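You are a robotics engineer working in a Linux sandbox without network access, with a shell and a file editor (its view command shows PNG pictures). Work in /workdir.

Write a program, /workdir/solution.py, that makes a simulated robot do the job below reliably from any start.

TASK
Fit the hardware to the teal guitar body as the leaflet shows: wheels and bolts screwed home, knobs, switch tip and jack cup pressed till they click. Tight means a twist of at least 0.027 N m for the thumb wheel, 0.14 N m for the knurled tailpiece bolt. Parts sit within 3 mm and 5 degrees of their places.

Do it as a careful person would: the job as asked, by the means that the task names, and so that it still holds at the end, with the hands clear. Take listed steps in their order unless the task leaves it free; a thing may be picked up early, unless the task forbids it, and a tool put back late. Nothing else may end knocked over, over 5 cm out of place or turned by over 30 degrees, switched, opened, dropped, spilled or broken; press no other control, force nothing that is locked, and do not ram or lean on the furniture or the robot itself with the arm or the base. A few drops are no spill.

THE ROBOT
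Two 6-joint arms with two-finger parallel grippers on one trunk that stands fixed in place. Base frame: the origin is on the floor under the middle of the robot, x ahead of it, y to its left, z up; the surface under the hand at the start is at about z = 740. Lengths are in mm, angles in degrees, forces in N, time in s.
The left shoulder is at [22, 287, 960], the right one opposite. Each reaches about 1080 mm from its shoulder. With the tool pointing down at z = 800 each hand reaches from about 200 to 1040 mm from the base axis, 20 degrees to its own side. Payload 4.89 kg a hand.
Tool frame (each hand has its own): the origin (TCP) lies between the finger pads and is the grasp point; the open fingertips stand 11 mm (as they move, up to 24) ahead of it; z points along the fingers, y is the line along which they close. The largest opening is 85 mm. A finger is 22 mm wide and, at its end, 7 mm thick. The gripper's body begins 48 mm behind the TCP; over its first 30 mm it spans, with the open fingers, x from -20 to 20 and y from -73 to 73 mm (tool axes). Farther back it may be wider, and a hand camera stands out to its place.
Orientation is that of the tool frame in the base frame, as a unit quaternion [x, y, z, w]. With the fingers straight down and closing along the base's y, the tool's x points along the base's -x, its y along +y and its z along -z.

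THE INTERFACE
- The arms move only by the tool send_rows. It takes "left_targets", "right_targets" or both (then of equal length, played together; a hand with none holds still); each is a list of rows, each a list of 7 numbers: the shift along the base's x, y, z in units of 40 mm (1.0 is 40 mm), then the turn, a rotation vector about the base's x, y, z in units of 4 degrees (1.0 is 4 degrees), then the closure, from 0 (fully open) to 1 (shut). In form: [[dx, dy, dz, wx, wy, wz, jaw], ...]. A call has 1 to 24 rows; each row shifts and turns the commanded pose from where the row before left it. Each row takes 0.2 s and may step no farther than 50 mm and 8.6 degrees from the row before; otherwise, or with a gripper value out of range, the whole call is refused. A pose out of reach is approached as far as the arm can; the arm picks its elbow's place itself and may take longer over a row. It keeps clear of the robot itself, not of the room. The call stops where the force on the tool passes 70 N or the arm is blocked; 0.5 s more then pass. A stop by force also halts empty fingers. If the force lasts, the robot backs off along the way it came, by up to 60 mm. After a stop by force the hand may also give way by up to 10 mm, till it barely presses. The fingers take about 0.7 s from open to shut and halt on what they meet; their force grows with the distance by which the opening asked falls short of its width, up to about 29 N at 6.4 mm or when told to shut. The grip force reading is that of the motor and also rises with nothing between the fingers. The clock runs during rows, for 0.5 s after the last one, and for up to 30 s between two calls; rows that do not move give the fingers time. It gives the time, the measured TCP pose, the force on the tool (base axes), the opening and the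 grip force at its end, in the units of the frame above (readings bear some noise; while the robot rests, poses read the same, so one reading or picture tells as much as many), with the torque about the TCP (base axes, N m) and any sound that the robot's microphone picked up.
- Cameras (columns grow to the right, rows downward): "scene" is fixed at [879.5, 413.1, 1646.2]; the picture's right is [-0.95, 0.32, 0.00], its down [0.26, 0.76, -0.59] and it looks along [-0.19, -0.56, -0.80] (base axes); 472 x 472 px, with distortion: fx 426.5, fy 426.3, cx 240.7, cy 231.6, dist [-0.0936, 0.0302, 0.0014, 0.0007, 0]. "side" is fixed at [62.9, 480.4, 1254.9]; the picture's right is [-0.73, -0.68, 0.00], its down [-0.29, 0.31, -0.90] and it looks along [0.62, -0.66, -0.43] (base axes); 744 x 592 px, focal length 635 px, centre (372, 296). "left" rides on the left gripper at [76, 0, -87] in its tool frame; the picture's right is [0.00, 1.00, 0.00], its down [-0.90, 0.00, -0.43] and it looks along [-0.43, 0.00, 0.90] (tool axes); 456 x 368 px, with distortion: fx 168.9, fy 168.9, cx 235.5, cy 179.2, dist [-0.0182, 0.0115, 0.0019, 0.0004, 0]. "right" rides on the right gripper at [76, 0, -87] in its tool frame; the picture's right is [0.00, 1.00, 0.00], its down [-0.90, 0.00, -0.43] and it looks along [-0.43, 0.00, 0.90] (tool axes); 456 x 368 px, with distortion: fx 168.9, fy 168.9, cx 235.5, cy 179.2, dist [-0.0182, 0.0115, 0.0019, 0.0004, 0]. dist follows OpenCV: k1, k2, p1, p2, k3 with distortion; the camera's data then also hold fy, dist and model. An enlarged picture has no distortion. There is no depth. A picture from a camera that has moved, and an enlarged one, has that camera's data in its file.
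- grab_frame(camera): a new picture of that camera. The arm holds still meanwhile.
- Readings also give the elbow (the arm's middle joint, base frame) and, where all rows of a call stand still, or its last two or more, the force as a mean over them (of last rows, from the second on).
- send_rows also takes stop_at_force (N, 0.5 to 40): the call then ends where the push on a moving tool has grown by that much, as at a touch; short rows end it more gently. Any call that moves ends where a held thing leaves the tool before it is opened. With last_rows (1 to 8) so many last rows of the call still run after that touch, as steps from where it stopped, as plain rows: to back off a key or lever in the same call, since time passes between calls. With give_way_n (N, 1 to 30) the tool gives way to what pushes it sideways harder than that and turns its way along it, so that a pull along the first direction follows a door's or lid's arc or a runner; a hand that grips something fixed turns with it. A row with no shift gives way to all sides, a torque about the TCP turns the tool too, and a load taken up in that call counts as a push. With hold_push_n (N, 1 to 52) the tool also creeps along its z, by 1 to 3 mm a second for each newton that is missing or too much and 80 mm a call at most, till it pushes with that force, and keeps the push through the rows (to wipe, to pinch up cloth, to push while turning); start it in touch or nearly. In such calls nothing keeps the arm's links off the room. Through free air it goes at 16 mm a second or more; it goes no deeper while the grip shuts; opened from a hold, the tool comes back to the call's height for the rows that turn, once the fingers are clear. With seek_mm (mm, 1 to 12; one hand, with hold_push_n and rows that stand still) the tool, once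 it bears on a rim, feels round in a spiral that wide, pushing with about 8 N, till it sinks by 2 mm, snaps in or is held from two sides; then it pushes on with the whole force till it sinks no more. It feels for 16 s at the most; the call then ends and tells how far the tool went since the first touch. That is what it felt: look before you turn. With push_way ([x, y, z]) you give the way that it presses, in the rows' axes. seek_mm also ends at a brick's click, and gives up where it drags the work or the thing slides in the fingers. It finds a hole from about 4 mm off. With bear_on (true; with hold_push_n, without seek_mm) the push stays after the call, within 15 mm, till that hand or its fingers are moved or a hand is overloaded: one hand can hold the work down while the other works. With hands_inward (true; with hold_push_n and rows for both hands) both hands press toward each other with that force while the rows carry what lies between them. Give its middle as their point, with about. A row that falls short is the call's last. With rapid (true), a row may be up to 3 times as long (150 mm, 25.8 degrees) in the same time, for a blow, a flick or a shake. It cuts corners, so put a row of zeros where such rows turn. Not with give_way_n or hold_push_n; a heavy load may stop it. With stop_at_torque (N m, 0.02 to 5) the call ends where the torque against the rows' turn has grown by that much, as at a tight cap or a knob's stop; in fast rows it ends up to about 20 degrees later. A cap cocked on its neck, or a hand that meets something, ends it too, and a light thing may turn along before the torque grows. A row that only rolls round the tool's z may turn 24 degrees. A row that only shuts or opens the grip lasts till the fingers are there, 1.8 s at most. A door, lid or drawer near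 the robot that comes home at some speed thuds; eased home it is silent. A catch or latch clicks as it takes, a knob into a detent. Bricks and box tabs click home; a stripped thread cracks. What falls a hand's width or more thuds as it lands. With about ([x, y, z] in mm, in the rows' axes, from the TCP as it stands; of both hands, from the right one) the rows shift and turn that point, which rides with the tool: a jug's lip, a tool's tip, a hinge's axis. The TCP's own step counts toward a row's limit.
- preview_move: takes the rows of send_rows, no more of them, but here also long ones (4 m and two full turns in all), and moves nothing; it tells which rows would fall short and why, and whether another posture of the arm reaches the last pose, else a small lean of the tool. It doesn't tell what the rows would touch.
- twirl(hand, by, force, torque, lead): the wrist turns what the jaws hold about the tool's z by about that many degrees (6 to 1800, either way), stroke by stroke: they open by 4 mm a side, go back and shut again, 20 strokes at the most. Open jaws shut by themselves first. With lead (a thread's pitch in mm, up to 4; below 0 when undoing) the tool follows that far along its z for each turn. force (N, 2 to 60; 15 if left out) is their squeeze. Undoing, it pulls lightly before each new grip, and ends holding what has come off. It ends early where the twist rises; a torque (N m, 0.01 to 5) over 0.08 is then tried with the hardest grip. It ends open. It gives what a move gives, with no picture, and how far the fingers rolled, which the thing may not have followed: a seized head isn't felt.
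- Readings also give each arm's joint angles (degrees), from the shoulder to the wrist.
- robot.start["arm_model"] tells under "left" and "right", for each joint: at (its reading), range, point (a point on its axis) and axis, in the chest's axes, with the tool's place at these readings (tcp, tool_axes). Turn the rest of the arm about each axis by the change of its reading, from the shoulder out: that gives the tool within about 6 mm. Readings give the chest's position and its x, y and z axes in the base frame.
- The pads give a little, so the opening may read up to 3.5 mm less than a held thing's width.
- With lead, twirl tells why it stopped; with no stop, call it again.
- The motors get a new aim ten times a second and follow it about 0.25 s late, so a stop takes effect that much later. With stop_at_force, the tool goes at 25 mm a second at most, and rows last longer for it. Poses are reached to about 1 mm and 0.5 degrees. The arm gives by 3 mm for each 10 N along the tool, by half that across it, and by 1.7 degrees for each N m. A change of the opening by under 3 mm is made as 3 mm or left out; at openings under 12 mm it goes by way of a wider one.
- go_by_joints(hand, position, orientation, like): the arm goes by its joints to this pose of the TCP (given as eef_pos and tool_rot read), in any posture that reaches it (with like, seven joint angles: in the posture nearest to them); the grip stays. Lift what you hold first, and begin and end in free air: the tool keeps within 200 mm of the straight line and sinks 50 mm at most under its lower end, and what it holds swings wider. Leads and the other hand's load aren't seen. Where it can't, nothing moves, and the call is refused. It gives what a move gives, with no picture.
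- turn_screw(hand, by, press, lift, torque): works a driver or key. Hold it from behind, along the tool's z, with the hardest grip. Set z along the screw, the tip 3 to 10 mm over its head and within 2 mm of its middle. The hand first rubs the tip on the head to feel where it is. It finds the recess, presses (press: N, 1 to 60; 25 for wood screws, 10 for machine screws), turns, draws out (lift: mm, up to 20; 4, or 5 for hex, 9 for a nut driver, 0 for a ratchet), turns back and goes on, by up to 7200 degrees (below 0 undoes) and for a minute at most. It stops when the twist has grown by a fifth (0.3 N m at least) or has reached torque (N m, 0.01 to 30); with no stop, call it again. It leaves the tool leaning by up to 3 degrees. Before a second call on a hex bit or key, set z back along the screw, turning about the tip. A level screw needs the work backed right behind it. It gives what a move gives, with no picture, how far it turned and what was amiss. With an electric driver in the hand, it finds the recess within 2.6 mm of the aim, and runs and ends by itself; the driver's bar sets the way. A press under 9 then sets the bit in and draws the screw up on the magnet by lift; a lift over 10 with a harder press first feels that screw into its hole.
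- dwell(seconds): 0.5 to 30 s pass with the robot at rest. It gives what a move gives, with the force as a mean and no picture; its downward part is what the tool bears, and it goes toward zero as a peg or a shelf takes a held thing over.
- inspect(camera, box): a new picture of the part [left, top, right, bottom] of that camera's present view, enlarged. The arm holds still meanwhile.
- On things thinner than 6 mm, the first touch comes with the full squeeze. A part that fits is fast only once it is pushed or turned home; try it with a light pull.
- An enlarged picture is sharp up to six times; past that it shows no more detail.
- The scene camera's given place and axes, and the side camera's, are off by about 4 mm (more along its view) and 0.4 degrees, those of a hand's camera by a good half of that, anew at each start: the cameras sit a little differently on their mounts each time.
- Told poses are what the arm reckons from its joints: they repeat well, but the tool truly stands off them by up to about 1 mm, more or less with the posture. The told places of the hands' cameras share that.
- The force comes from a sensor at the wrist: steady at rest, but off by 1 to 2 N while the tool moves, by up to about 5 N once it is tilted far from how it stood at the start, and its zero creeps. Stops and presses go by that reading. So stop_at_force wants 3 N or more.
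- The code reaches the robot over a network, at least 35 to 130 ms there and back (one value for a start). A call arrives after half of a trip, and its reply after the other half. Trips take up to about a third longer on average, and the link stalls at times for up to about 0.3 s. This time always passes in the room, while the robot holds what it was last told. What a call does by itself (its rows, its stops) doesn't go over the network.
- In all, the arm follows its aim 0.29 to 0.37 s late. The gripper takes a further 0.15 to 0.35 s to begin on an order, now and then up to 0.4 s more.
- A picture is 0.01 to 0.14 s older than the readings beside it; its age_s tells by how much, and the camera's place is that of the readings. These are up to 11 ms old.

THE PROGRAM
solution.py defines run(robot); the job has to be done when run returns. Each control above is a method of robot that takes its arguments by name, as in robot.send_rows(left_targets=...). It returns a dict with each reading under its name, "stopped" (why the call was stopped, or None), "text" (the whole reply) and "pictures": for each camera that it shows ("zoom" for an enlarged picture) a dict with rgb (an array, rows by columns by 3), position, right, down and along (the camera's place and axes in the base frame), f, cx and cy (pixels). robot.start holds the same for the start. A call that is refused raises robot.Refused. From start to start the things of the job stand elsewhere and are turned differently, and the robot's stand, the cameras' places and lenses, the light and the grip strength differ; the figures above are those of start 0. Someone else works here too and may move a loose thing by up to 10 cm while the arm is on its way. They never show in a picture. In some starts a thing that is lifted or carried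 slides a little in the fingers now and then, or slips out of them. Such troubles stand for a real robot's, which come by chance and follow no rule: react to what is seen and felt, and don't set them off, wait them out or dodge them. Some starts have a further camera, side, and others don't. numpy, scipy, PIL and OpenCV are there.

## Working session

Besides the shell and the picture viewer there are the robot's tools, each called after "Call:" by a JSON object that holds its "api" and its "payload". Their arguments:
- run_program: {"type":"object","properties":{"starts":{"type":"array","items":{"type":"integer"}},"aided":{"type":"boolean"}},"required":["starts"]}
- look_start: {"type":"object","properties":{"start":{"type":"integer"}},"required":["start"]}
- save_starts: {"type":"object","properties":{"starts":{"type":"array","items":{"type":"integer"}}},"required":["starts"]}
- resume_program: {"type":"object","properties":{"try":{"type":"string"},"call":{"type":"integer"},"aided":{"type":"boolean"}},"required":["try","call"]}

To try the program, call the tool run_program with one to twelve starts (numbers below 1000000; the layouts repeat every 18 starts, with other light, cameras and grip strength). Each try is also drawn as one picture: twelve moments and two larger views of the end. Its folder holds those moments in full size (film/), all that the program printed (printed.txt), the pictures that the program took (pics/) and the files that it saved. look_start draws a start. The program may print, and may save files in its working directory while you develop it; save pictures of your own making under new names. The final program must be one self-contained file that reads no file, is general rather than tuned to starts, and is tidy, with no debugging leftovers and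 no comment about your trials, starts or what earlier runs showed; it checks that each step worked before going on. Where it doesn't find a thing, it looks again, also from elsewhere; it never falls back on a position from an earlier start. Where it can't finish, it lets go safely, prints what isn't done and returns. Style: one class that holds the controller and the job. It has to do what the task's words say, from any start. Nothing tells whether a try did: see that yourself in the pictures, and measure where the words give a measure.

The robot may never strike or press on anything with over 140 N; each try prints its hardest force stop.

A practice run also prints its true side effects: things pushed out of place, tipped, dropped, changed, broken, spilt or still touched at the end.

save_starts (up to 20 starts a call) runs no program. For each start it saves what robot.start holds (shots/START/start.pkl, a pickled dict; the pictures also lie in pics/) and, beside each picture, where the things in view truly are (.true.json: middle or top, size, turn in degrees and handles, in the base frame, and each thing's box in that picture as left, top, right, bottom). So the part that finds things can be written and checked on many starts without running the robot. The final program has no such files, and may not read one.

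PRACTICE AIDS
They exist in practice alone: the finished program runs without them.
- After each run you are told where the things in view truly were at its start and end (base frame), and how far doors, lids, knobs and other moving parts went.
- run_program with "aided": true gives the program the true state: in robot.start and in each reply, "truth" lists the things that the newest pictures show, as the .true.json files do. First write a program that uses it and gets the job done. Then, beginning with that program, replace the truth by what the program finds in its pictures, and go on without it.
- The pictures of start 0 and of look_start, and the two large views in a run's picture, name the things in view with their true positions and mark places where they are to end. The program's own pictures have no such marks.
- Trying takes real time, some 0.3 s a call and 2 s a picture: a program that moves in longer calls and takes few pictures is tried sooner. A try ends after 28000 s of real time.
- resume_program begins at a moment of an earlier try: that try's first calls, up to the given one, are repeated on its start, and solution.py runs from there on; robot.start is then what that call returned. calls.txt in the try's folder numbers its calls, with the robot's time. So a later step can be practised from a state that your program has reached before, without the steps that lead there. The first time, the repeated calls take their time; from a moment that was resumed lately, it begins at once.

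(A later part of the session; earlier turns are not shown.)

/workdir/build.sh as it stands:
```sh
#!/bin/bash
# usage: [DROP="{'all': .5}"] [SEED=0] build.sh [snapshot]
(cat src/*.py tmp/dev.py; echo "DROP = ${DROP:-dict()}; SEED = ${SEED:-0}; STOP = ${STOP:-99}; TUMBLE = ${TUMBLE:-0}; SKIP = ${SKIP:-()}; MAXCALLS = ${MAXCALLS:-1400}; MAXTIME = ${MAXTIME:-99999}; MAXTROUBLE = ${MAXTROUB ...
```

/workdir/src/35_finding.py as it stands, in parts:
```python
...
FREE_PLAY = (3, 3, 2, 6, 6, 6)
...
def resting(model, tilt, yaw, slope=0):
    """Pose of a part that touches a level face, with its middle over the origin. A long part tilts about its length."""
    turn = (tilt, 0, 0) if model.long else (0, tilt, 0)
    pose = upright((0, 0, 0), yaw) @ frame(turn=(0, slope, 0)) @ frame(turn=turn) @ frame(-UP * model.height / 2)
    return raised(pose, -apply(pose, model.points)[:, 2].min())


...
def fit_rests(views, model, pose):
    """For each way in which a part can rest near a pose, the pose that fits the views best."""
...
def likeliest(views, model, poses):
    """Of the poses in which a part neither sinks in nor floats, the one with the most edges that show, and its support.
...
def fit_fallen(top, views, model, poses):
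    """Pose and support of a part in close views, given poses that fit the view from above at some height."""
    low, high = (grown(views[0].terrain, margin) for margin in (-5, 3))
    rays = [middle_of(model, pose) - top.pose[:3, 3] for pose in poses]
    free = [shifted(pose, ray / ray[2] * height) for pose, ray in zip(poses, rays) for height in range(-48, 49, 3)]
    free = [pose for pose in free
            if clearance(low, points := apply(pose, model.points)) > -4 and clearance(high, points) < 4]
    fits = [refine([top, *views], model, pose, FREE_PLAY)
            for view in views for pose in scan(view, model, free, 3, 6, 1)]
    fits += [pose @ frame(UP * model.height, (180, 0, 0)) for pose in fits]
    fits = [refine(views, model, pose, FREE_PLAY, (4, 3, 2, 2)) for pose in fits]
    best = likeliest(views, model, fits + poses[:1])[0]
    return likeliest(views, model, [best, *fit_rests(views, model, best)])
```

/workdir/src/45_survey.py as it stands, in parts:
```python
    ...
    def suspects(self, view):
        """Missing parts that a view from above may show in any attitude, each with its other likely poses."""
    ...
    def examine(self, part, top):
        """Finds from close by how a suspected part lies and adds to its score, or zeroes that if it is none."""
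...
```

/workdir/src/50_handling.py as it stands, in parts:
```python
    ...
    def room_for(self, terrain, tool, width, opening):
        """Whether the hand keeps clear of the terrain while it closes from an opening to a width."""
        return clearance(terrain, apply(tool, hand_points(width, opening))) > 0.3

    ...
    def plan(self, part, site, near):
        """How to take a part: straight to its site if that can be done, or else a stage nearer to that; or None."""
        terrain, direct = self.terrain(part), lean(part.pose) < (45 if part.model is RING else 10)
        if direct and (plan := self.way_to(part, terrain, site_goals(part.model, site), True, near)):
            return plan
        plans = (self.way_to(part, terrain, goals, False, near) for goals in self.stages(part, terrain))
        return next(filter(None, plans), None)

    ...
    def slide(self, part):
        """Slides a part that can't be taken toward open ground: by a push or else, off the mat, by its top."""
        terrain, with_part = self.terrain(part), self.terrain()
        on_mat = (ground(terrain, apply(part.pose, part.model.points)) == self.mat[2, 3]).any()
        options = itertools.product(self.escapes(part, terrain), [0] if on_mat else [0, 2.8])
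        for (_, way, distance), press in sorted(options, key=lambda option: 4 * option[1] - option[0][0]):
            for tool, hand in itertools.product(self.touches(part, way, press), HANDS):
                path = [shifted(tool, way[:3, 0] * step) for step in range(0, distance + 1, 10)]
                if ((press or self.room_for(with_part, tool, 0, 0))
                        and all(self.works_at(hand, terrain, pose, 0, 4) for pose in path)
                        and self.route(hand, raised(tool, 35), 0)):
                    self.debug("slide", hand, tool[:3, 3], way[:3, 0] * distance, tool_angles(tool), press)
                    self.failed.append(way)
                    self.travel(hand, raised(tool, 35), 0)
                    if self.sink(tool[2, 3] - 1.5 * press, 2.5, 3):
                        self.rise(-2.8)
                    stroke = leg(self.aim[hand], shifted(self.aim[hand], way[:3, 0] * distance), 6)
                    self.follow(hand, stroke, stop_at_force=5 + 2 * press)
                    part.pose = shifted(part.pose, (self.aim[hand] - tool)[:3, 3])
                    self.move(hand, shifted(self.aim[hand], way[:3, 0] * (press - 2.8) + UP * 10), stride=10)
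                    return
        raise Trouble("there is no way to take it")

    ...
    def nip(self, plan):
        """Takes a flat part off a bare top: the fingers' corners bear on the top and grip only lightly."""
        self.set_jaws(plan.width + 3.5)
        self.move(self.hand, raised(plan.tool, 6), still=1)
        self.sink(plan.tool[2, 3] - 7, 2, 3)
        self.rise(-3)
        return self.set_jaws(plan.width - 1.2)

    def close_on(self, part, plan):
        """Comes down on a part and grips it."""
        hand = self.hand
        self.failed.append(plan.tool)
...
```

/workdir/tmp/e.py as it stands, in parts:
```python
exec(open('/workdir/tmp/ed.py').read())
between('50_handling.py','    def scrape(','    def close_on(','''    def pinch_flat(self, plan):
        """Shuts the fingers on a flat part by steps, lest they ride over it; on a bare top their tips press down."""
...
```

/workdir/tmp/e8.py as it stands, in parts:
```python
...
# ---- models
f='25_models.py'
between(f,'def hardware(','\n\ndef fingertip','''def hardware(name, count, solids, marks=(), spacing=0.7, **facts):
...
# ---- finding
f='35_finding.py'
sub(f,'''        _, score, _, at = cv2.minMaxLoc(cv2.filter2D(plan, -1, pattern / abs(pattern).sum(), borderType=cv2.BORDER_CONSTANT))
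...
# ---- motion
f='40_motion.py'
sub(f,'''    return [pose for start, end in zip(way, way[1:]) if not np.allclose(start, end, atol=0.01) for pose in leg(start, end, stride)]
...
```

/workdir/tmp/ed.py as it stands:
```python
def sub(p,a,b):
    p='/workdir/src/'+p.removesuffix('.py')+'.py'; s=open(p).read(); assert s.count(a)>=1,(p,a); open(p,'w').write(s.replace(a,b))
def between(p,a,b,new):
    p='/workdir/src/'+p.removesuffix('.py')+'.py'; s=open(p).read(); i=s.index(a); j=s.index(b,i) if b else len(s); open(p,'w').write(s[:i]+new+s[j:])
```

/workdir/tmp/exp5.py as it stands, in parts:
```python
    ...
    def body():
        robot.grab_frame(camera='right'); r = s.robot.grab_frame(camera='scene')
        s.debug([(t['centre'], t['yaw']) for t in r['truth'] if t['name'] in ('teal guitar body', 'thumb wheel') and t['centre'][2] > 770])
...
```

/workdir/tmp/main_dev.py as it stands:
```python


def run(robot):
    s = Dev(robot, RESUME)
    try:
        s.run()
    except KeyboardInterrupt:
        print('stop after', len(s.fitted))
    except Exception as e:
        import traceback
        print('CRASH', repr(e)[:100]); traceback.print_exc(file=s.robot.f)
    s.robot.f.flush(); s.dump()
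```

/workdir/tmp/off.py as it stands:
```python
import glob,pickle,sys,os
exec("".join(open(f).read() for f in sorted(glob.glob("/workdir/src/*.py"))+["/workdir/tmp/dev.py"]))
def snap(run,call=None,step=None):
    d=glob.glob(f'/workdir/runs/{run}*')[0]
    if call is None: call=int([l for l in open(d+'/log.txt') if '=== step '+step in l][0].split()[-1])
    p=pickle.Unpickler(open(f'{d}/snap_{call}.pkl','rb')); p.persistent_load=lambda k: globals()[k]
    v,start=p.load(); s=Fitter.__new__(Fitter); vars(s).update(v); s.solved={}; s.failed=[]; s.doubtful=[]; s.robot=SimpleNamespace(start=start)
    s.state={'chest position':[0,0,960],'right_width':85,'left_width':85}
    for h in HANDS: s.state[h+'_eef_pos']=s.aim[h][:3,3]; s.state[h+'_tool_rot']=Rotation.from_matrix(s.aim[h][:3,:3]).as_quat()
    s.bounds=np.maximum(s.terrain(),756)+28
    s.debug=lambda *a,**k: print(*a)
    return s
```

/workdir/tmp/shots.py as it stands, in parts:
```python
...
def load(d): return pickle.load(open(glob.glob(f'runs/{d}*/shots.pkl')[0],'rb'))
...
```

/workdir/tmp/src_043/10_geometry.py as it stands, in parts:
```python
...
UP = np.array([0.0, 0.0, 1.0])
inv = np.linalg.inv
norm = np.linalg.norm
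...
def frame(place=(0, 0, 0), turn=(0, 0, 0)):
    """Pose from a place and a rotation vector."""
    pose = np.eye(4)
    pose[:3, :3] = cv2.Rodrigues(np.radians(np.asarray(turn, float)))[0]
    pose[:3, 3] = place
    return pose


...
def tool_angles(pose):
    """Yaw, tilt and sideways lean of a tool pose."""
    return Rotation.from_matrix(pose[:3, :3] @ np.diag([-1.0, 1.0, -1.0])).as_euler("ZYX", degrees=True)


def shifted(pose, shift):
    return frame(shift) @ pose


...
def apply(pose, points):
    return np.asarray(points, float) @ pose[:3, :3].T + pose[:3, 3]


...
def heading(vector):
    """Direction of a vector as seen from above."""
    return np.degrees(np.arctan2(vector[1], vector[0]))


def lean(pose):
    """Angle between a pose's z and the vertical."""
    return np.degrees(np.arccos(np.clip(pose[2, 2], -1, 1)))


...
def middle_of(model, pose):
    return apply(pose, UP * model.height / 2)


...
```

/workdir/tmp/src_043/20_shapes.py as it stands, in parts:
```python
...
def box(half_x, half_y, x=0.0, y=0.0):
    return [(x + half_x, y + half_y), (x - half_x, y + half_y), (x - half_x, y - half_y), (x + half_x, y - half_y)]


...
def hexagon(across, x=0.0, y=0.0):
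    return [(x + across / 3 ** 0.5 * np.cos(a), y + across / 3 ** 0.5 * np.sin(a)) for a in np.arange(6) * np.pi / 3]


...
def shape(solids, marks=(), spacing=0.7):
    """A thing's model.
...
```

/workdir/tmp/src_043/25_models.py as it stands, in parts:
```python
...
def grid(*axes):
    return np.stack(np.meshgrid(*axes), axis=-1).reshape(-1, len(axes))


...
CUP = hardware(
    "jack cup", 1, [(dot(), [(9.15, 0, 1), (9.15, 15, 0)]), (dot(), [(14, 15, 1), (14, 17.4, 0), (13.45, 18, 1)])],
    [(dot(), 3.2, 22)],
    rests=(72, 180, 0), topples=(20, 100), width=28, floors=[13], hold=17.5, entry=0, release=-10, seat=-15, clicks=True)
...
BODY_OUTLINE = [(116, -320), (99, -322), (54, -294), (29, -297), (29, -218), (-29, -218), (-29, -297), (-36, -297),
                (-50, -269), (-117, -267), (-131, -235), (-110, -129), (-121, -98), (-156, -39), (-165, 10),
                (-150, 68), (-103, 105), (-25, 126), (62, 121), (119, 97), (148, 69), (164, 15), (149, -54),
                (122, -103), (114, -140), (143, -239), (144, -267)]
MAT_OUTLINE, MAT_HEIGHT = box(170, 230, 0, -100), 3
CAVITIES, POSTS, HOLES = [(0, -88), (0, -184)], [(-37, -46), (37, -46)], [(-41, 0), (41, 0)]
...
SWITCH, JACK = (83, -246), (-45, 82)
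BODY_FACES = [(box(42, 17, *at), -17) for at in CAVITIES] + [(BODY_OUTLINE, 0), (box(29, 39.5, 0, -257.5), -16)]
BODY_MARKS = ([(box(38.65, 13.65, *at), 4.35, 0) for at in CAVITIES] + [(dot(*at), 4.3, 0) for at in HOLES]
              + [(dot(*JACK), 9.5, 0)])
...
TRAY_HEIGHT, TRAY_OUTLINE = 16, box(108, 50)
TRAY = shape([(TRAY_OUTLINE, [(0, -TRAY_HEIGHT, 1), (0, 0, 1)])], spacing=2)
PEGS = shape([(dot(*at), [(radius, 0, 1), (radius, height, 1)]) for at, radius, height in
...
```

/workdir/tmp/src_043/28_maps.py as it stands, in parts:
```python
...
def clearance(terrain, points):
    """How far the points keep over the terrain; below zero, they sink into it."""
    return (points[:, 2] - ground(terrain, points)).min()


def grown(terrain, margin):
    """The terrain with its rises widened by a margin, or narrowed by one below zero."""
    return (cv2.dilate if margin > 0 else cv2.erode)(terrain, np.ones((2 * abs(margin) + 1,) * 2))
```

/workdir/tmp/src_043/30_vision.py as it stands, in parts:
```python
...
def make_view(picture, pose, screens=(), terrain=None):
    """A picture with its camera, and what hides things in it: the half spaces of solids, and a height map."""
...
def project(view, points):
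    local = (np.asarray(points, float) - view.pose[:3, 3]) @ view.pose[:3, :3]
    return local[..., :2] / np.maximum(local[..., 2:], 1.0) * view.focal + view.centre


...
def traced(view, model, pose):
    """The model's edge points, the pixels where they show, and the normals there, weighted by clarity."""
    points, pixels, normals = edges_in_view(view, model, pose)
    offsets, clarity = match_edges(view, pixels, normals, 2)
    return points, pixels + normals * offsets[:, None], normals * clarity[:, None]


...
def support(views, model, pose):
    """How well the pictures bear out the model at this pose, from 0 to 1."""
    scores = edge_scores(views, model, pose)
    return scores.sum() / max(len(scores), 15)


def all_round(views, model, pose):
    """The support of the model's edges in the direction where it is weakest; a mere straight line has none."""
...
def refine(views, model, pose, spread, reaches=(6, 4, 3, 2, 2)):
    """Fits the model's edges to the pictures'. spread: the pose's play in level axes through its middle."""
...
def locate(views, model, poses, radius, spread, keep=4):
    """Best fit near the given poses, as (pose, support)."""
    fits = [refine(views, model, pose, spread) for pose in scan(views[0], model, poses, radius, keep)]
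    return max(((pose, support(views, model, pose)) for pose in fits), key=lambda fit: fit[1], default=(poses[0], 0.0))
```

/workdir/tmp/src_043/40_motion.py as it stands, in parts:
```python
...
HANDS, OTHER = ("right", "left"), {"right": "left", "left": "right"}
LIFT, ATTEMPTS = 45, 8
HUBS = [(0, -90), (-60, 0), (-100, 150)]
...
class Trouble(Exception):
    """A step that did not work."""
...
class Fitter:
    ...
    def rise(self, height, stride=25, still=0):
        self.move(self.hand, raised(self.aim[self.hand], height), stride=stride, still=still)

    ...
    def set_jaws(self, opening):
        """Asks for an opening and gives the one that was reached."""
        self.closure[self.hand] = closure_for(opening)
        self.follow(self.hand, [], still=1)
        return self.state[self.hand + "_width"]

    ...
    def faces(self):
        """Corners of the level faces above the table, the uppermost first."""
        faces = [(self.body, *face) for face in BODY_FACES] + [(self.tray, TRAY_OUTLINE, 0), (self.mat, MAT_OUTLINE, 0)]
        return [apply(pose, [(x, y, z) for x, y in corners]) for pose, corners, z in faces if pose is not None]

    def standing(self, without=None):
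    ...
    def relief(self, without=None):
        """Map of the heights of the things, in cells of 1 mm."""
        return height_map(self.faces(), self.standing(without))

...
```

View /workdir/tmp/a.png

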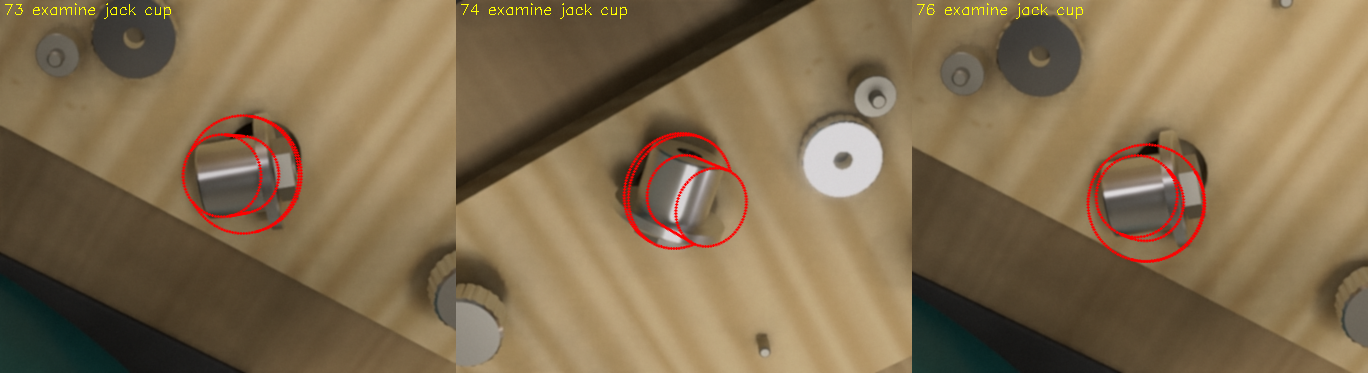

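```bash
cd /workdir && cat src/28_maps.py; sed -n 1,60p src/20_shapes.py
```

```text
# ---------------------------------------------------------------- height maps

MAP_CORNER, MAP_SIZE = np.array([-200, -1200]), (2400, 1700)


def cells(points):
    """Columns and rows of the map's cells under some points."""
    at = np.round(np.asarray(points)[..., :2] - MAP_CORNER)
    return np.clip(at, 0, np.subtract(MAP_SIZE[::-1], 1)).astype(np.int32)


def tops(pose, model):
    """For each solid of a thing, the corners of a level face that covers it from above."""
    clouds = [apply(pose, np.vstack([ring(core, r + 1, z, model.spacing + 2)[0] for r, z, _ in profile]))
              for core, profile in model.solids]
    return [np.maximum(points[ConvexHull(points[:, :2]).vertices], (-np.inf, -np.inf, points[:, 2].max()))
            for points in clouds]


def height_map(faces, things):
    """Heights, in cells of 1 mm, of level faces (the uppermost first) and of things, each given as (pose, model)."""
    heights = np.full(MAP_SIZE, TABLE, np.float32)
    for corners in faces[::-1] + sorted((top for thing in things for top in tops(*thing)), key=lambda top: top[0, 2]):
        cv2.fillPoly(heights, [cells(corners)], float(corners[0, 2]))
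    return heights


def ground(terrain, points):
    """The terrain's heights under some points."""
    at = cells(points)
    return terrain[at[..., 1], at[..., 0]]


def clearance(terrain, points):
    """How far the points keep over the terrain; below zero, they sink into it."""
    return (points[:, 2] - ground(terrain, points)).min()


def grown(terrain, margin):
    """The terrain with its rises widened by a margin, or narrowed by one below zero."""
    return (cv2.dilate if margin > 0 else cv2.erode)(terrain, np.ones((2 * abs(margin) + 1,) * 2))


# ---------------------------------------------------------------- shapes

def outline(core, radius, spacing):
    """Points round a convex core (point, line or polygon) grown by a radius: (core points, normals)."""
    core = np.asarray(core, float)
    sides = np.roll(core, -1, axis=0) - core
    facing = np.arctan2(-sides[:, 0], sides[:, 1])
    bases, angles = [], []
    for k, corner in enumerate(core):
        sweep = (facing[k] - facing[k - 1]) % (2 * np.pi) or 2 * np.pi
        count = max(int(sweep * radius / spacing), int(sweep * 2.6)) if radius else 0
        angles += list(facing[k - 1] + sweep * (np.arange(count) + 0.5) / max(count, 1))
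        bases += [corner] * count
        count = int(norm(sides[k]) / spacing)
        angles += [facing[k]] * count
        bases += [corner + sides[k] * (i + 0.5) / count for i in range(count)]
    return np.array(bases), np.c_[np.cos(angles), np.sin(angles)]


def ring(core, radius, height, spacing):
    """Points and tangents of a level outline."""
    bases, normals = outline(core, radius, spacing)
    level = np.zeros(len(bases))
    return np.c_[bases + radius * normals, level + height], np.c_[-normals[:, 1], normals[:, 0], level]


def dot(x=0.0, y=0.0):
    return [(x, y)]


def box(half_x, half_y, x=0.0, y=0.0):
    return [(x + half_x, y + half_y), (x - half_x, y + half_y), (x - half_x, y - half_y), (x + half_x, y - half_y)]


def bar(half_length):
    return [(half_length, 0), (-half_length, 0)]


def hexagon(across, x=0.0, y=0.0):
    return [(x + across / 3 ** 0.5 * np.cos(a), y + across / 3 ** 0.5 * np.sin(a)) for a in np.arange(6) * np.pi / 3]


def hull(core, profile):
    """Half spaces of a convex solid."""
    around = np.exp(1j * np.arange(24) * np.pi / 12)
    points = [(x + r * a.real, y + r * a.imag, z) for x, y in core for r, z, *_ in profile for a in around]
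    return np.unique(ConvexHull(points).equations.round(4), axis=0)


def shape(solids, marks=(), spacing=0.7):
    """A thing's model.

    solids: (core, profile), a profile being (radius, height, is a crease) from the bottom up;
    marks: (core, radius, height) of holes and spots on its level faces.
    A ring that is no crease shows only where one of the two faces that meet in it is turned away.
    """
    rings = [(*ring(core, r, z, spacing), np.array([[0, 1], [0, -1]])) for core, r, z in marks]
    for core, profile in solids:
```

```bash
cd /workdir && python - <<'E'
exec(open('tmp/ed.py').read())
sub('25_models', '''BODY_FACES = [(box(42, 17, *at), -17) for at in CAVITIES] + [(BODY_OUTLINE, 0), (box(29, 39.5, 0, -257.5), -16)]
''', '''BODY_FACES = ([(box(42, 17, *at), -17) for at in CAVITIES]
              + [(hexagon(16, *JACK), -8), (BODY_OUTLINE, 0), (box(29, 39.5, 0, -257.5), -16)])
''')
sub('25_models', '''TRAY = shape(''', '''TRAY_FACES = [(hexagon(16, 22.5, -25), -8), (TRAY_OUTLINE, 0)]
TRAY = shape(''')
sub('40_motion', '''        faces = [(self.body, *face) for face in BODY_FACES] + [(self.tray, TRAY_OUTLINE, 0), (self.mat, MAT_OUTLINE, 0)]
        return [apply(pose, [(x, y, z) for x, y in corners]) for pose, corners, z in faces if pose is not None]
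''', '''        things = (self.body, BODY_FACES), (self.tray, TRAY_FACES), (self.mat, [(MAT_OUTLINE, 0)])
        return [apply(pose, [(x, y, z) for x, y in corners])
                for pose, faces in things if pose is not None for corners, z in faces]
''')
sub('40_motion', 'LIFT, ATTEMPTS = 45, 8', 'LIFT, ATTEMPTS = 45, 12')
sub('50_handling', '''        self.rise(-3)
        return self.set_jaws(plan.width - 1.2)
''', '''        self.rise(-3)
        height, width = self.pose(self.hand)[2, 3], self.set_jaws(plan.width - 1.2)
        if self.pose(self.hand)[2, 3] > height + 1.4:
            raise Trouble("the fingers rode over it")
        return width
''')
sub('50_handling', '''                if ((press or self.room_for(with_part, tool, 0, 0))
''', '''                if ((tool[:3, 2] @ way[:3, 0] < 0.2 if press else self.room_for(with_part, tool, 0, 0))
''')
E
cat > tmp/t22.py <<'E'
exec(open('/workdir/tmp/off.py').read())
def view_of(e): return make_view(dict(rgb=e['rgb'],f=e['focal'],cx=e['centre'][0],cy=e['centre'][1]),e['pose'],e['screens'])
run='044_start305'; s=snap(run,269); s.hand='right'; S=pickle.load(open(f'runs/{run}/shots.pkl','rb'))
s.missing=lambda m: m is CUP
for k,ks in ((72,(73,74)),(75,(76,77))):
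    top=view_of(S[k]); views=[view_of(S[j]) for j in ks]
    for v in views: v.terrain=s.relief()
    s.side_views=lambda *a: views
    for p in s.suspects(top):
        print(middle_of(p.model,p.pose),lean(p.pose),p.score)
        if norm(middle_of(p.model,p.pose)[:2]-(682,118))<15:
            s.examine(p,top); print('->',p.score); pl=s.plan(p,s.body@frame((*JACK,0)),False); print(pl and (tool_angles(pl.tool),pl.final,lean(pl.goals[0])))
E
python tmp/t22.py
```

```text
[680.7  115.02 762.86] 103.07307924837792 0.9578906918458919
examine jack cup [681.49 117.18 763.9 ] 103.41837969468924 0.21403760996036375 0.0 0.9578906918458919
-> 0.0
None
[677.36 118.6  768.32] 146.85872140026737 1.025241924990935
examine jack cup [682.45 116.04 760.87] 102.16462179479001 0.186066587345246 0.0 1.025241924990935
-> 0.0
None
```

```bash
cd /workdir && cat > tmp/t22.py <<'E'
exec(open('/workdir/tmp/off.py').read())
def view_of(e): return make_view(dict(rgb=e['rgb'],f=e['focal'],cx=e['centre'][0],cy=e['centre'][1]),e['pose'],e['screens'])
run='044_start305'; s=snap(run,269); s.hand='right'; S=pickle.load(open(f'runs/{run}/shots.pkl','rb'))
s.missing=lambda m: m is CUP
ims=[]
def draw(v,m,p):
    im=cv2.resize(v.rgb,None,fx=1.3,fy=1.3)
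    pts,px,nn=traced(v,m,p)
    for q in project(v,apply(p,pts)): cv2.circle(im,tuple((q*1.3).astype(int)),1,(255,0,0),-1)
    ims.append(im[...,::-1])
for k,ks in ((72,(73,74)),):
    top=view_of(S[k]); views=[view_of(S[j]) for j in ks]
    for v in views: v.terrain=s.relief()
    s.side_views=lambda *a: views
    for p in s.suspects(top):
        if norm(middle_of(p.model,p.pose)[:2]-(682,118))<15:
            s.examine(p,top); print('->',p.score)
            for v in views: draw(v,CUP,p.pose)
    low,high=(grown(s.relief(),m) for m in (-5,3))
    poses=[shifted(resting(CUP,90,y),(682,118,z)) for y in range(0,360,10) for z in (750,752,754)]
    P,sc=locate(views,CUP,poses,6,FREE_PLAY); pts=apply(P,CUP.points); print(middle_of(CUP,P),lean(P),sc,all_round(views,CUP,P),clearance(low,pts),clearance(high,pts),apply(s.tray,(22.5,-25,0)),s.tray[:3,3])
    for v in views: draw(v,CUP,P)
cv2.imwrite('tmp/a.png',np.vstack([np.hstack(ims[:2]),np.hstack(ims[2:])]))
E
python tmp/t22.py; cat src/30_vision.py
```

```text
examine jack cup [681.49 117.18 763.9 ] 103.41837969468924 0.21403760996036375 0.0 0.9578906918458919
-> 0.0
[681.93 117.61 765.08] 85.21220430223609 0.5062062605661185 0.47494266447027844 1.3628654419733266 -4.225250396671072 [684.65 120.06 756.  ] [662.09 145.01 756.  ]


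# ---------------------------------------------------------------- vision

COLOUR_WEIGHT = np.array([1.0, 1.5, 1.5])
EDGE_NOISE, EDGE_CLEAR = 0.5, 2.0


def camera_pose(picture):
    pose, axes = frame(picture["position"]), [picture[axis] for axis in ("right", "down", "along")]
    pose[:3, :3] = Rotation.from_matrix(np.transpose(axes)).as_matrix()
    return pose


def make_view(picture, pose, screens=(), terrain=None):
    """A picture with its camera, and what hides things in it: the half spaces of solids, and a height map."""
    rgb, focal, centre = picture["rgb"], picture["f"], np.array([picture["cx"], picture["cy"]])
    if picture.get("dist") is not None:
        lens = np.array([[focal, 0, centre[0]], [0, focal, centre[1]], [0, 0, 1]])
        rgb = cv2.undistort(rgb, lens, np.array(picture["dist"]))
    lab = cv2.GaussianBlur(cv2.cvtColor(rgb.astype(np.float32) / 255, cv2.COLOR_RGB2Lab), (0, 0), 1.0)
    return SimpleNamespace(rgb=rgb, lab=lab, pose=pose, focal=focal, centre=centre, screens=list(screens),
                           terrain=terrain, size=np.array(rgb.shape[1::-1]), slopes=None)


def project(view, points):
    local = (np.asarray(points, float) - view.pose[:3, 3]) @ view.pose[:3, :3]
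    return local[..., :2] / np.maximum(local[..., 2:], 1.0) * view.focal + view.centre


def on_plane(view, pixels, height):
    """Where the rays of these pixels meet a level plane."""
    flat = (np.asarray(pixels, float) - view.centre) / view.focal
    rays = np.concatenate([flat, np.ones(flat.shape[:-1] + (1,))], axis=-1) @ view.pose[:3, :3].T
    return view.pose[:3, 3] + rays * (height - view.pose[2, 3]) / rays[..., 2:]


def sample(image, pixels):
    return cv2.remap(image, pixels.astype(np.float32), None, cv2.INTER_LINEAR, borderMode=cv2.BORDER_REPLICATE)


def in_sight(view, points):
    """Which points lie in the picture with nothing known in front of them."""
    pixels = project(view, points)
    seen = np.all((pixels > 3) & (pixels < view.size - 4), axis=-1)
    for planes in view.screens:
        seen &= ~hidden(points, view.pose[:3, 3], planes, -0.6)
    if view.terrain is not None:
        rays = points + unit(view.pose[:3, 3] - points) * np.arange(2, 70, 3)[:, None, None]
        seen &= (rays[..., 2] > ground(view.terrain, rays) - 0.5).all(axis=0)
    return seen


def edges_in_view(view, model, pose):
    """The model's edge points that the view shows, with their pixels and their normals there."""
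    local, tangents = visible_edges(model, apply(inv(pose), view.pose[:3, 3]))
    seen = in_sight(view, apply(pose, local))
    local, tangents = local[seen], tangents[seen]
    pixels = project(view, apply(pose, local))
    along = unit(project(view, apply(pose, local + 0.01 * tangents)) - pixels)
    return local, pixels, np.c_[along[:, 1], -along[:, 0]]


def match_edges(view, pixels, normals, reach):
    """For each edge point, the offset (px) along its normal to the picture's edge, and how clear that is."""
    steps = np.arange(-reach - 1, reach + 1.01, 0.5)
    line = pixels[:, None] + normals[:, None] * steps[None, :, None]
    along = normals[:, None, ::-1] * (-1.5, 1.5)
    before, middle, after = (sample(view.lab, line + k * along) for k in (-1, 0, 1))
    profile = (before + middle + after) / 3
    slope = norm((profile[:, 2:] - profile[:, :-2]) * COLOUR_WEIGHT, axis=2)
    askew = norm((after - before) * COLOUR_WEIGHT, axis=2)[:, 2:-2] / 3
    left, peak, right, steps = slope[:, :-2], slope[:, 1:-1], slope[:, 2:], steps[2:-2]
    excess = np.maximum(peak - askew - EDGE_NOISE, 0)
    clarity = np.where((peak >= left) & (peak > right), excess / (excess + EDGE_CLEAR), 0)
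    best = np.arange(len(pixels)), np.argmax(clarity * np.exp(-0.7 * (steps / reach) ** 2), axis=1)
    bend = np.minimum(left[best] - 2 * peak[best] + right[best], -1e-6)
    return steps[best[1]] + np.clip(0.25 * (left[best] - right[best]) / bend, -0.5, 0.5), clarity[best]


def traced(view, model, pose):
    """The model's edge points, the pixels where they show, and the normals there, weighted by clarity."""
    points, pixels, normals = edges_in_view(view, model, pose)
    offsets, clarity = match_edges(view, pixels, normals, 2)
    return points, pixels + normals * offsets[:, None], normals * clarity[:, None]


def edge_scores(views, model, pose):
    """How well the pictures bear out each of the model's edge points at this pose, from 0 to 1."""
    scores = []
    for view in views:
        _, pixels, normals = edges_in_view(view, model, pose)
        if len(pixels):
            offsets, clarity = match_edges(view, pixels, normals, 2)
            scores += list(np.minimum(clarity * 1.5, 1) * np.exp(-0.5 * (offsets / 1.3) ** 2))
    return np.array(scores)


def support(views, model, pose):
    """How well the pictures bear out the model at this pose, from 0 to 1."""
    scores = edge_scores(views, model, pose)
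    return scores.sum() / max(len(scores), 15)


def all_round(views, model, pose):
    """The support of the model's edges in the direction where it is weakest; a mere straight line has none."""
    ways, least = np.exp(1j * np.arange(12) * np.pi / 12), []
    for view in views:
        weights = (edges_in_view(view, model, pose)[2] @ [ways.real, ways.imag]) ** 4
        least.append((edge_scores([view], model, pose) @ weights / np.maximum(weights.sum(axis=0), 3)).min())
    return np.mean(least)


def refine(views, model, pose, spread, reaches=(6, 4, 3, 2, 2)):
    """Fits the model's edges to the pictures'. spread: the pose's play in level axes through its middle."""
    axes = upright(apply(pose, model.points.mean(axis=0)), heading(pose[:3, 1]) - 90)
    start, change = inv(axes) @ pose, np.zeros(6)
    free = np.flatnonzero(spread)
    prior = np.diag(1 / np.asarray(spread, float)[free] ** 2)
    for reach in reaches:
        rows, offsets, clarity = [], [], []
        for view in views:
            local, pixels, normals = edges_in_view(view, model, pose)
            if len(local):
                nudged = [axes @ frame(*(change + 0.01 * np.eye(6)[k]).reshape(2, 3)) @ start for k in free]
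                rows.append(np.transpose([((project(view, apply(other, local)) - pixels) * normals).sum(axis=1) * 100
                                          for other in nudged]))
                for collected, found in zip((offsets, clarity), match_edges(view, pixels, normals, reach)):
                    collected.append(found)
        if not rows:
            break
        rows, offsets, clarity = np.vstack(rows), np.concatenate(offsets), np.concatenate(clarity)
        step = np.zeros(len(free))
        for _ in range(5):
            weights = 0.3 * clarity / (1 + ((offsets - rows @ step) / (0.35 * reach)) ** 2) ** 2
            step = np.linalg.solve(rows.T * weights @ rows + prior, rows.T * weights @ offsets - prior @ change[free])
        change[free] += step
        pose = axes @ frame(*change.reshape(2, 3)) @ start
    return pose


def edge_maps(view):
    """Clarity of the picture's edges for each of twelve directions."""
    if view.slopes is None:
        across, down = (cv2.Sobel(view.lab, cv2.CV_32F, *order, scale=1 / 8) * COLOUR_WEIGHT.astype(np.float32)
                        for order in ((1, 0), (0, 1)))
        slopes = [norm(across * np.float32(np.cos(a)) + down * np.float32(np.sin(a)), axis=2)
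                  for a in np.arange(12) * np.pi / 12]
        excess = [np.maximum(slopes[k] - 1.5 * slopes[k - 6] - EDGE_NOISE, 0) for k in range(12)]
        view.slopes = np.array([cv2.dilate(e / (e + EDGE_CLEAR), np.ones((2, 2))) for e in excess])
    return view.slopes


def scan(view, model, poses, radius, keep=4, each=4):
    """The most promising of these poses when slid by up to radius in their level plane."""
    maps, found = edge_maps(view), []
    for pose in poses:
        _, pixels, normals = edges_in_view(view, model, pose)
        if len(pixels) < 15:
            continue
        thin = slice(None, None, len(pixels) // 160 + 1)
        bins = np.round(np.arctan2(normals[thin, 1], normals[thin, 0]) * 12 / np.pi).astype(int) % 12
        middle = project(view, pose[:3, 3])
        span = int(radius * view.focal / norm(pose[:3, 3] - view.pose[:3, 3])) + 1
        score = np.zeros((2 * span + 1, 2 * span + 1), np.float32)
        for k, (u, v) in zip(bins, np.round(pixels[thin]).astype(int)):
            top, left = max(span - v, 0), max(span - u, 0)
            patch = maps[k, max(v - span, 0):v + span + 1, max(u - span, 0):u + span + 1]
            score[top:top + patch.shape[0], left:left + patch.shape[1]] += patch
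        for _ in range(min(keep, each)):
            v, u = np.unravel_index(score.argmax(), score.shape)
            place = on_plane(view, middle + (u - span, v - span), pose[2, 3])
            found.append((score[v, u] / len(bins), shifted(pose, place - pose[:3, 3])))
            cv2.circle(score, (int(u), int(v)), 4, 0, -1)
    return [pose for _, pose in sorted(found, key=lambda pair: -pair[0])[:keep]]


def locate(views, model, poses, radius, spread, keep=4):
    """Best fit near the given poses, as (pose, support)."""
    fits = [refine(views, model, pose, spread) for pose in scan(views[0], model, poses, radius, keep)]
    return max(((pose, support(views, model, pose)) for pose in fits), key=lambda fit: fit[1], default=(poses[0], 0.0))
```

View /workdir/tmp/a.png

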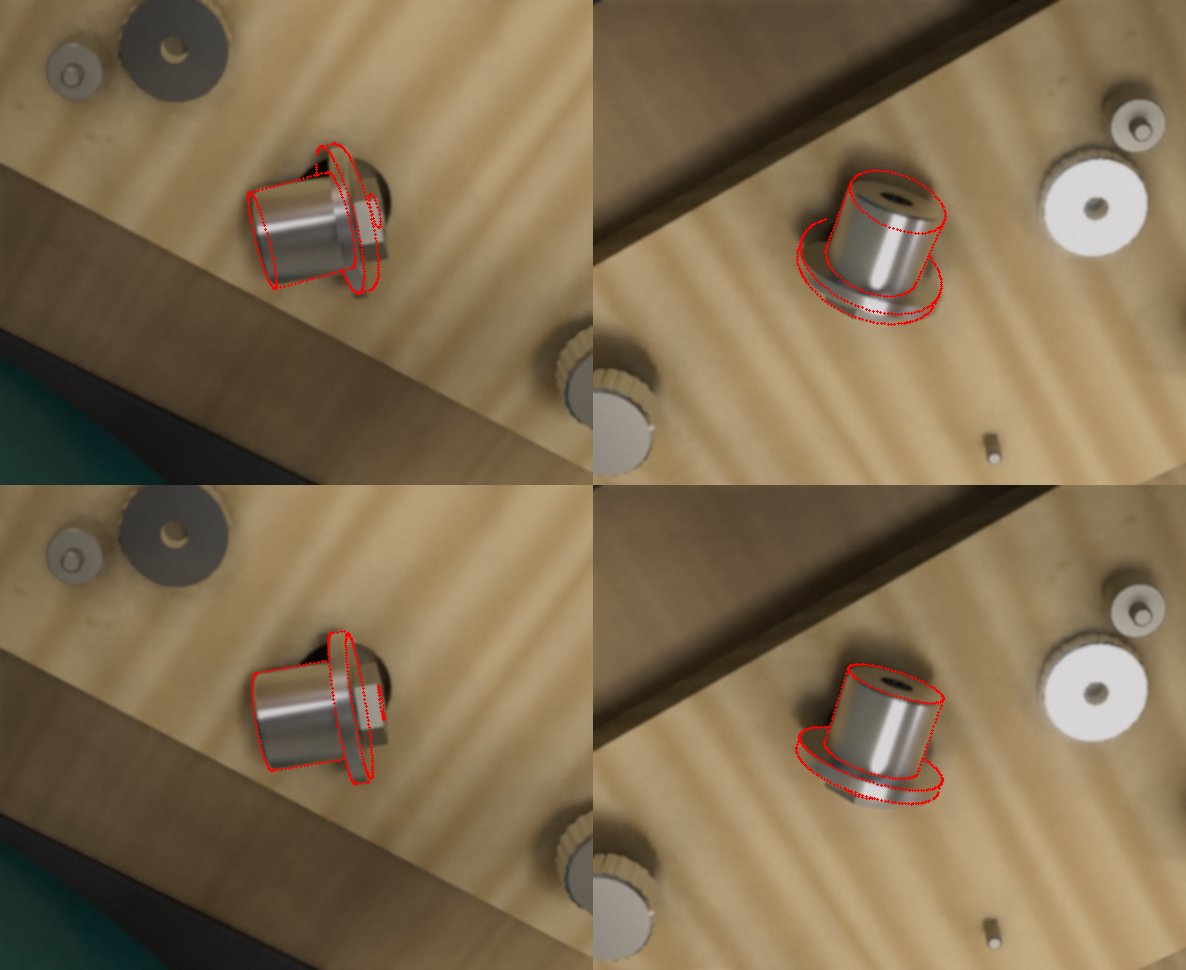

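```bash
cd /workdir && python - <<'E'
exec(open('tmp/ed.py').read())
sub('35_finding', '''    return likeliest(views, model, [best, *fit_rests(views, model, best)])
''', '''    rests = list(fit_rests(views, model, best))
    return likeliest(views, model, [best, *rests, *(refine(views, model, pose, FREE_PLAY) for pose in rests)])
''')
E
sed -i 's/for k,ks in ((72,(73,74)),):/for k,ks in ((72,(73,74)),(75,(76,77))):/; s/^cv2.imwrite.*//' tmp/t22.py; python tmp/t22.py
```

```text
examine jack cup [681.49 117.18 763.9 ] 103.41837969468924 0.21403760996036375 0.0 0.9578906918458919
-> 0.0
[681.93 117.61 765.08] 85.21220430223609 0.5062062605661185 0.47494266447027844 1.3628654419733266 -4.225250396671072 [684.65 120.06 756.  ] [662.09 145.01 756.  ]
examine jack cup [682.45 116.04 760.87] 102.16462179479001 0.186066587345246 0.0 1.025241924990935
-> 0.0
[681.66 117.31 765.3 ] 87.45797663363403 0.41745712812723273 0.38069955978478914 1.1394802325684168 -3.9735284575205014 [684.65 120.06 756.  ] [662.09 145.01 756.  ]
```

```bash
cd /workdir && cat >> tmp/t22.py <<'E'
    for tilt,P in zip(CUP.rests,fit_rests(views,CUP,p0:=shifted(resting(CUP,103,0),(681.5,117,750)))):
        Q=refine(views,CUP,P,FREE_PLAY); print(tilt,middle_of(CUP,P),heading(P[:3,2]),support(views,CUP,P),'->',middle_of(CUP,Q),lean(Q),heading(Q[:3,2]),support(views,CUP,Q))
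    best=[p for p in s.suspects(top) if norm(middle_of(p.model,p.pose)[:2]-(682,118))<15][0]; s.examine(best,top); B=best.pose; print(heading(B[:3,2]))
    mid=frame(middle_of(CUP,B))
    near=[shifted(mid@frame(turn=t)@inv(mid)@B,UP*z) for t in grid(*[(-16,-8,0,8,16)]*3) for z in (-3,0,3)]
    import time; t=time.time(); Q,sc=locate(views,CUP,near,4,FREE_PLAY,6); print('near',middle_of(CUP,Q),lean(Q),heading(Q[:3,2]),sc,time.time()-t)
E
python tmp/t22.py; sed -n 60,126p src/10_geometry.py
```

```text
examine jack cup [681.49 117.18 763.9 ] 103.41837969468924 0.21403760996036375 0.0 0.9578906918458919
-> 0.0
[681.93 117.61 765.08] 85.21220430223609 0.5062062605661185 0.47494266447027844 1.3628654419733266 -4.225250396671072 [684.65 120.06 756.  ] [662.09 145.01 756.  ]
72 [682.7  118.21 765.67] 41.35383435518393 0.21676163398892848 -> [682.8  118.37 766.12] 73.76066641820776 42.59897701950143 0.25584731127191374
180 [682.02 113.18 762.72] 0.0 0.22234764137235477 -> [681.96 113.2  762.29] 178.1403269694089 48.65230870380797 0.23196014340375026
0 [678.77 120.03 758.93] 0.0 0.16959569958919585 -> [678.19 119.9  758.61] 5.136249048173306 25.38006236278658 0.19048488873852176
examine jack cup [681.49 117.18 763.9 ] 103.41837969468924 0.21403760996036375 0.0 0.9578906918458919
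40.789257238196505
near [681.94 117.62 765.06] 85.17804409354952 42.15092508355045 0.5084999201577348 1.0127737522125244
examine jack cup [682.45 116.04 760.87] 102.16462179479001 0.186066587345246 0.0 1.025241924990935
-> 0.0
[681.66 117.31 765.3 ] 87.45797663363403 0.41745712812723273 0.38069955978478914 1.1394802325684168 -3.9735284575205014 [684.65 120.06 756.  ] [662.09 145.01 756.  ]
72 [682.11 117.67 765.19] 40.11280540379719 0.23861414218378976 -> [682.23 117.8  765.04] 71.10423302004261 39.68596598243506 0.252338227356386
180 [681.75 113.2  762.91] 0.0 0.21728160304162797 -> [681.83 113.09 762.84] 178.24962415332925 26.200476836531266 0.22702085358704996
0 [678.59 120.1  758.87] 0.0 0.16851956843313357 -> [678.16 119.88 758.89] 4.261702632141824 33.77543444743671 0.19099695916525689
examine jack cup [682.45 116.04 760.87] 102.16462179479001 0.186066587345246 0.0 1.025241924990935
37.05067553703266
near [681.94 117.67 765.46] 84.90602563627863 42.429069577191335 0.4921145764274156 0.8971242904663086
def apply(pose, points):
    return np.asarray(points, float) @ pose[:3, :3].T + pose[:3, 3]


def turn_between(start, end):
    """Rotation vector, in base axes, that takes one pose's axes to another's."""
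    return Rotation.from_matrix(end[:3, :3] @ start[:3, :3].T).as_rotvec(degrees=True)


def heading(vector):
    """Direction of a vector as seen from above."""
    return np.degrees(np.arctan2(vector[1], vector[0]))


def lean(pose):
    """Angle between a pose's z and the vertical."""
    return np.degrees(np.arccos(np.clip(pose[2, 2], -1, 1)))


def wrap(angle, period=360):
    return (angle + period / 2) % period - period / 2


def unit(vectors):
    return vectors / np.maximum(norm(vectors, axis=-1, keepdims=True), 1e-9)


def arm_chain(model, angles):
    """Tool pose, joint points and joint axes, in the chest's axes, at these joint angles."""
    moved, points, axes = np.eye(4), [], []
    for point, axis, change in zip(model["point"], model["axis"], np.subtract(angles, model["at"])):
        points.append(apply(moved, point))
        axes.append(moved[:3, :3] @ axis)
        moved = moved @ frame(point, np.multiply(axis, change)) @ frame(np.negative(point))
    tool = frame(model["tcp"])
    tool[:3, :3] = np.transpose(model["tool_axes"])
    return moved @ tool, np.array(points), np.array(axes)


def arm_solve(model, target):
    """Joint angles and joint points for a tool pose in the chest's axes, or None."""
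    angles = np.array(model["at"], float)
    low, high = np.transpose(model["range"])
    for _ in range(40):
        tool, points, axes = arm_chain(model, angles)
        error = np.r_[target[:3, 3] - tool[:3, 3], np.radians(turn_between(tool, target)) * 200]
        if norm(error) < 0.5:
            return angles, points
        jacobian = np.c_[np.cross(axes, tool[:3, 3] - points), axes * 200].T
        step = np.degrees(np.linalg.solve(jacobian.T @ jacobian + 30 * np.eye(len(angles)), jacobian.T @ error))
        angles = np.clip(angles + step * min(1, 30 / abs(step).max()), low, high)
    return None


def middle_of(model, pose):
    return apply(pose, UP * model.height / 2)


def gripped(part, tool):
    """Pose of a part in the tool's frame once the fingers have squared and centred it."""
    pose = inv(tool) @ part.pose
    if not part.model.long:
        pose = pose @ upright((0, 0, 0), heading(pose[1]) - 90)
    across = max((side * pose[:3, k] for k in (1, 2) for side in (-1, 1)), key=lambda axis: axis[1])
    turn = unit(np.cross(across, (0, 1, 0))) * np.degrees(np.arccos(min(across[1], 1)))
    middle = middle_of(part.model, pose)
    return frame(middle * (1, 0, 1), turn) @ shifted(pose, -middle)
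```

```bash
cd /workdir && python - <<'E'
exec(open('tmp/ed.py').read())
sub('35_finding', '''    rests = list(fit_rests(views, model, best))
    return likeliest(views, model, [best, *rests, *(refine(views, model, pose, FREE_PLAY) for pose in rests)])
''', '''    middle = middle_of(model, best)
    nearby = [frame(middle + UP * height, turn) @ shifted(best, -middle)
              for turn in grid(*[range(-16, 17, 8)] * 3) for height in (-3, 0, 3)]
    better = locate(views, model, nearby, 4, FREE_PLAY, 6)[0]
    return likeliest(views, model, [best, better, *fit_rests(views, model, best)])
''')
E
python tmp/t22.py | grep -e examine -e '^->'; DROP="{'pickup': 0, 'tailpiece': 0, 'all': 1}" TUMBLE=.2 SEED=3 SKIP="(2,3,4,5,6,7,8,9,10,11)" MAXCALLS=600 MAXTROUBLE=9 ./build.sh
```

```text
examine jack cup [681.94 117.62 765.06] 85.17804409354149 0.4692106684891825 0.5084999201577348 0.9578906918458919
-> 1.4271013603350744
examine jack cup [681.94 117.62 765.06] 85.17804409354149 0.4692106684891825 0.5084999201577348 0.9578906918458919
examine jack cup [681.94 117.67 765.46] 84.90602563626548 0.457670729264396 0.4921145764274156 1.025241924990935
-> 1.482912654255331
examine jack cup [681.94 117.67 765.46] 84.90602563626548 0.457670729264396 0.4921145764274156 1.025241924990935
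```

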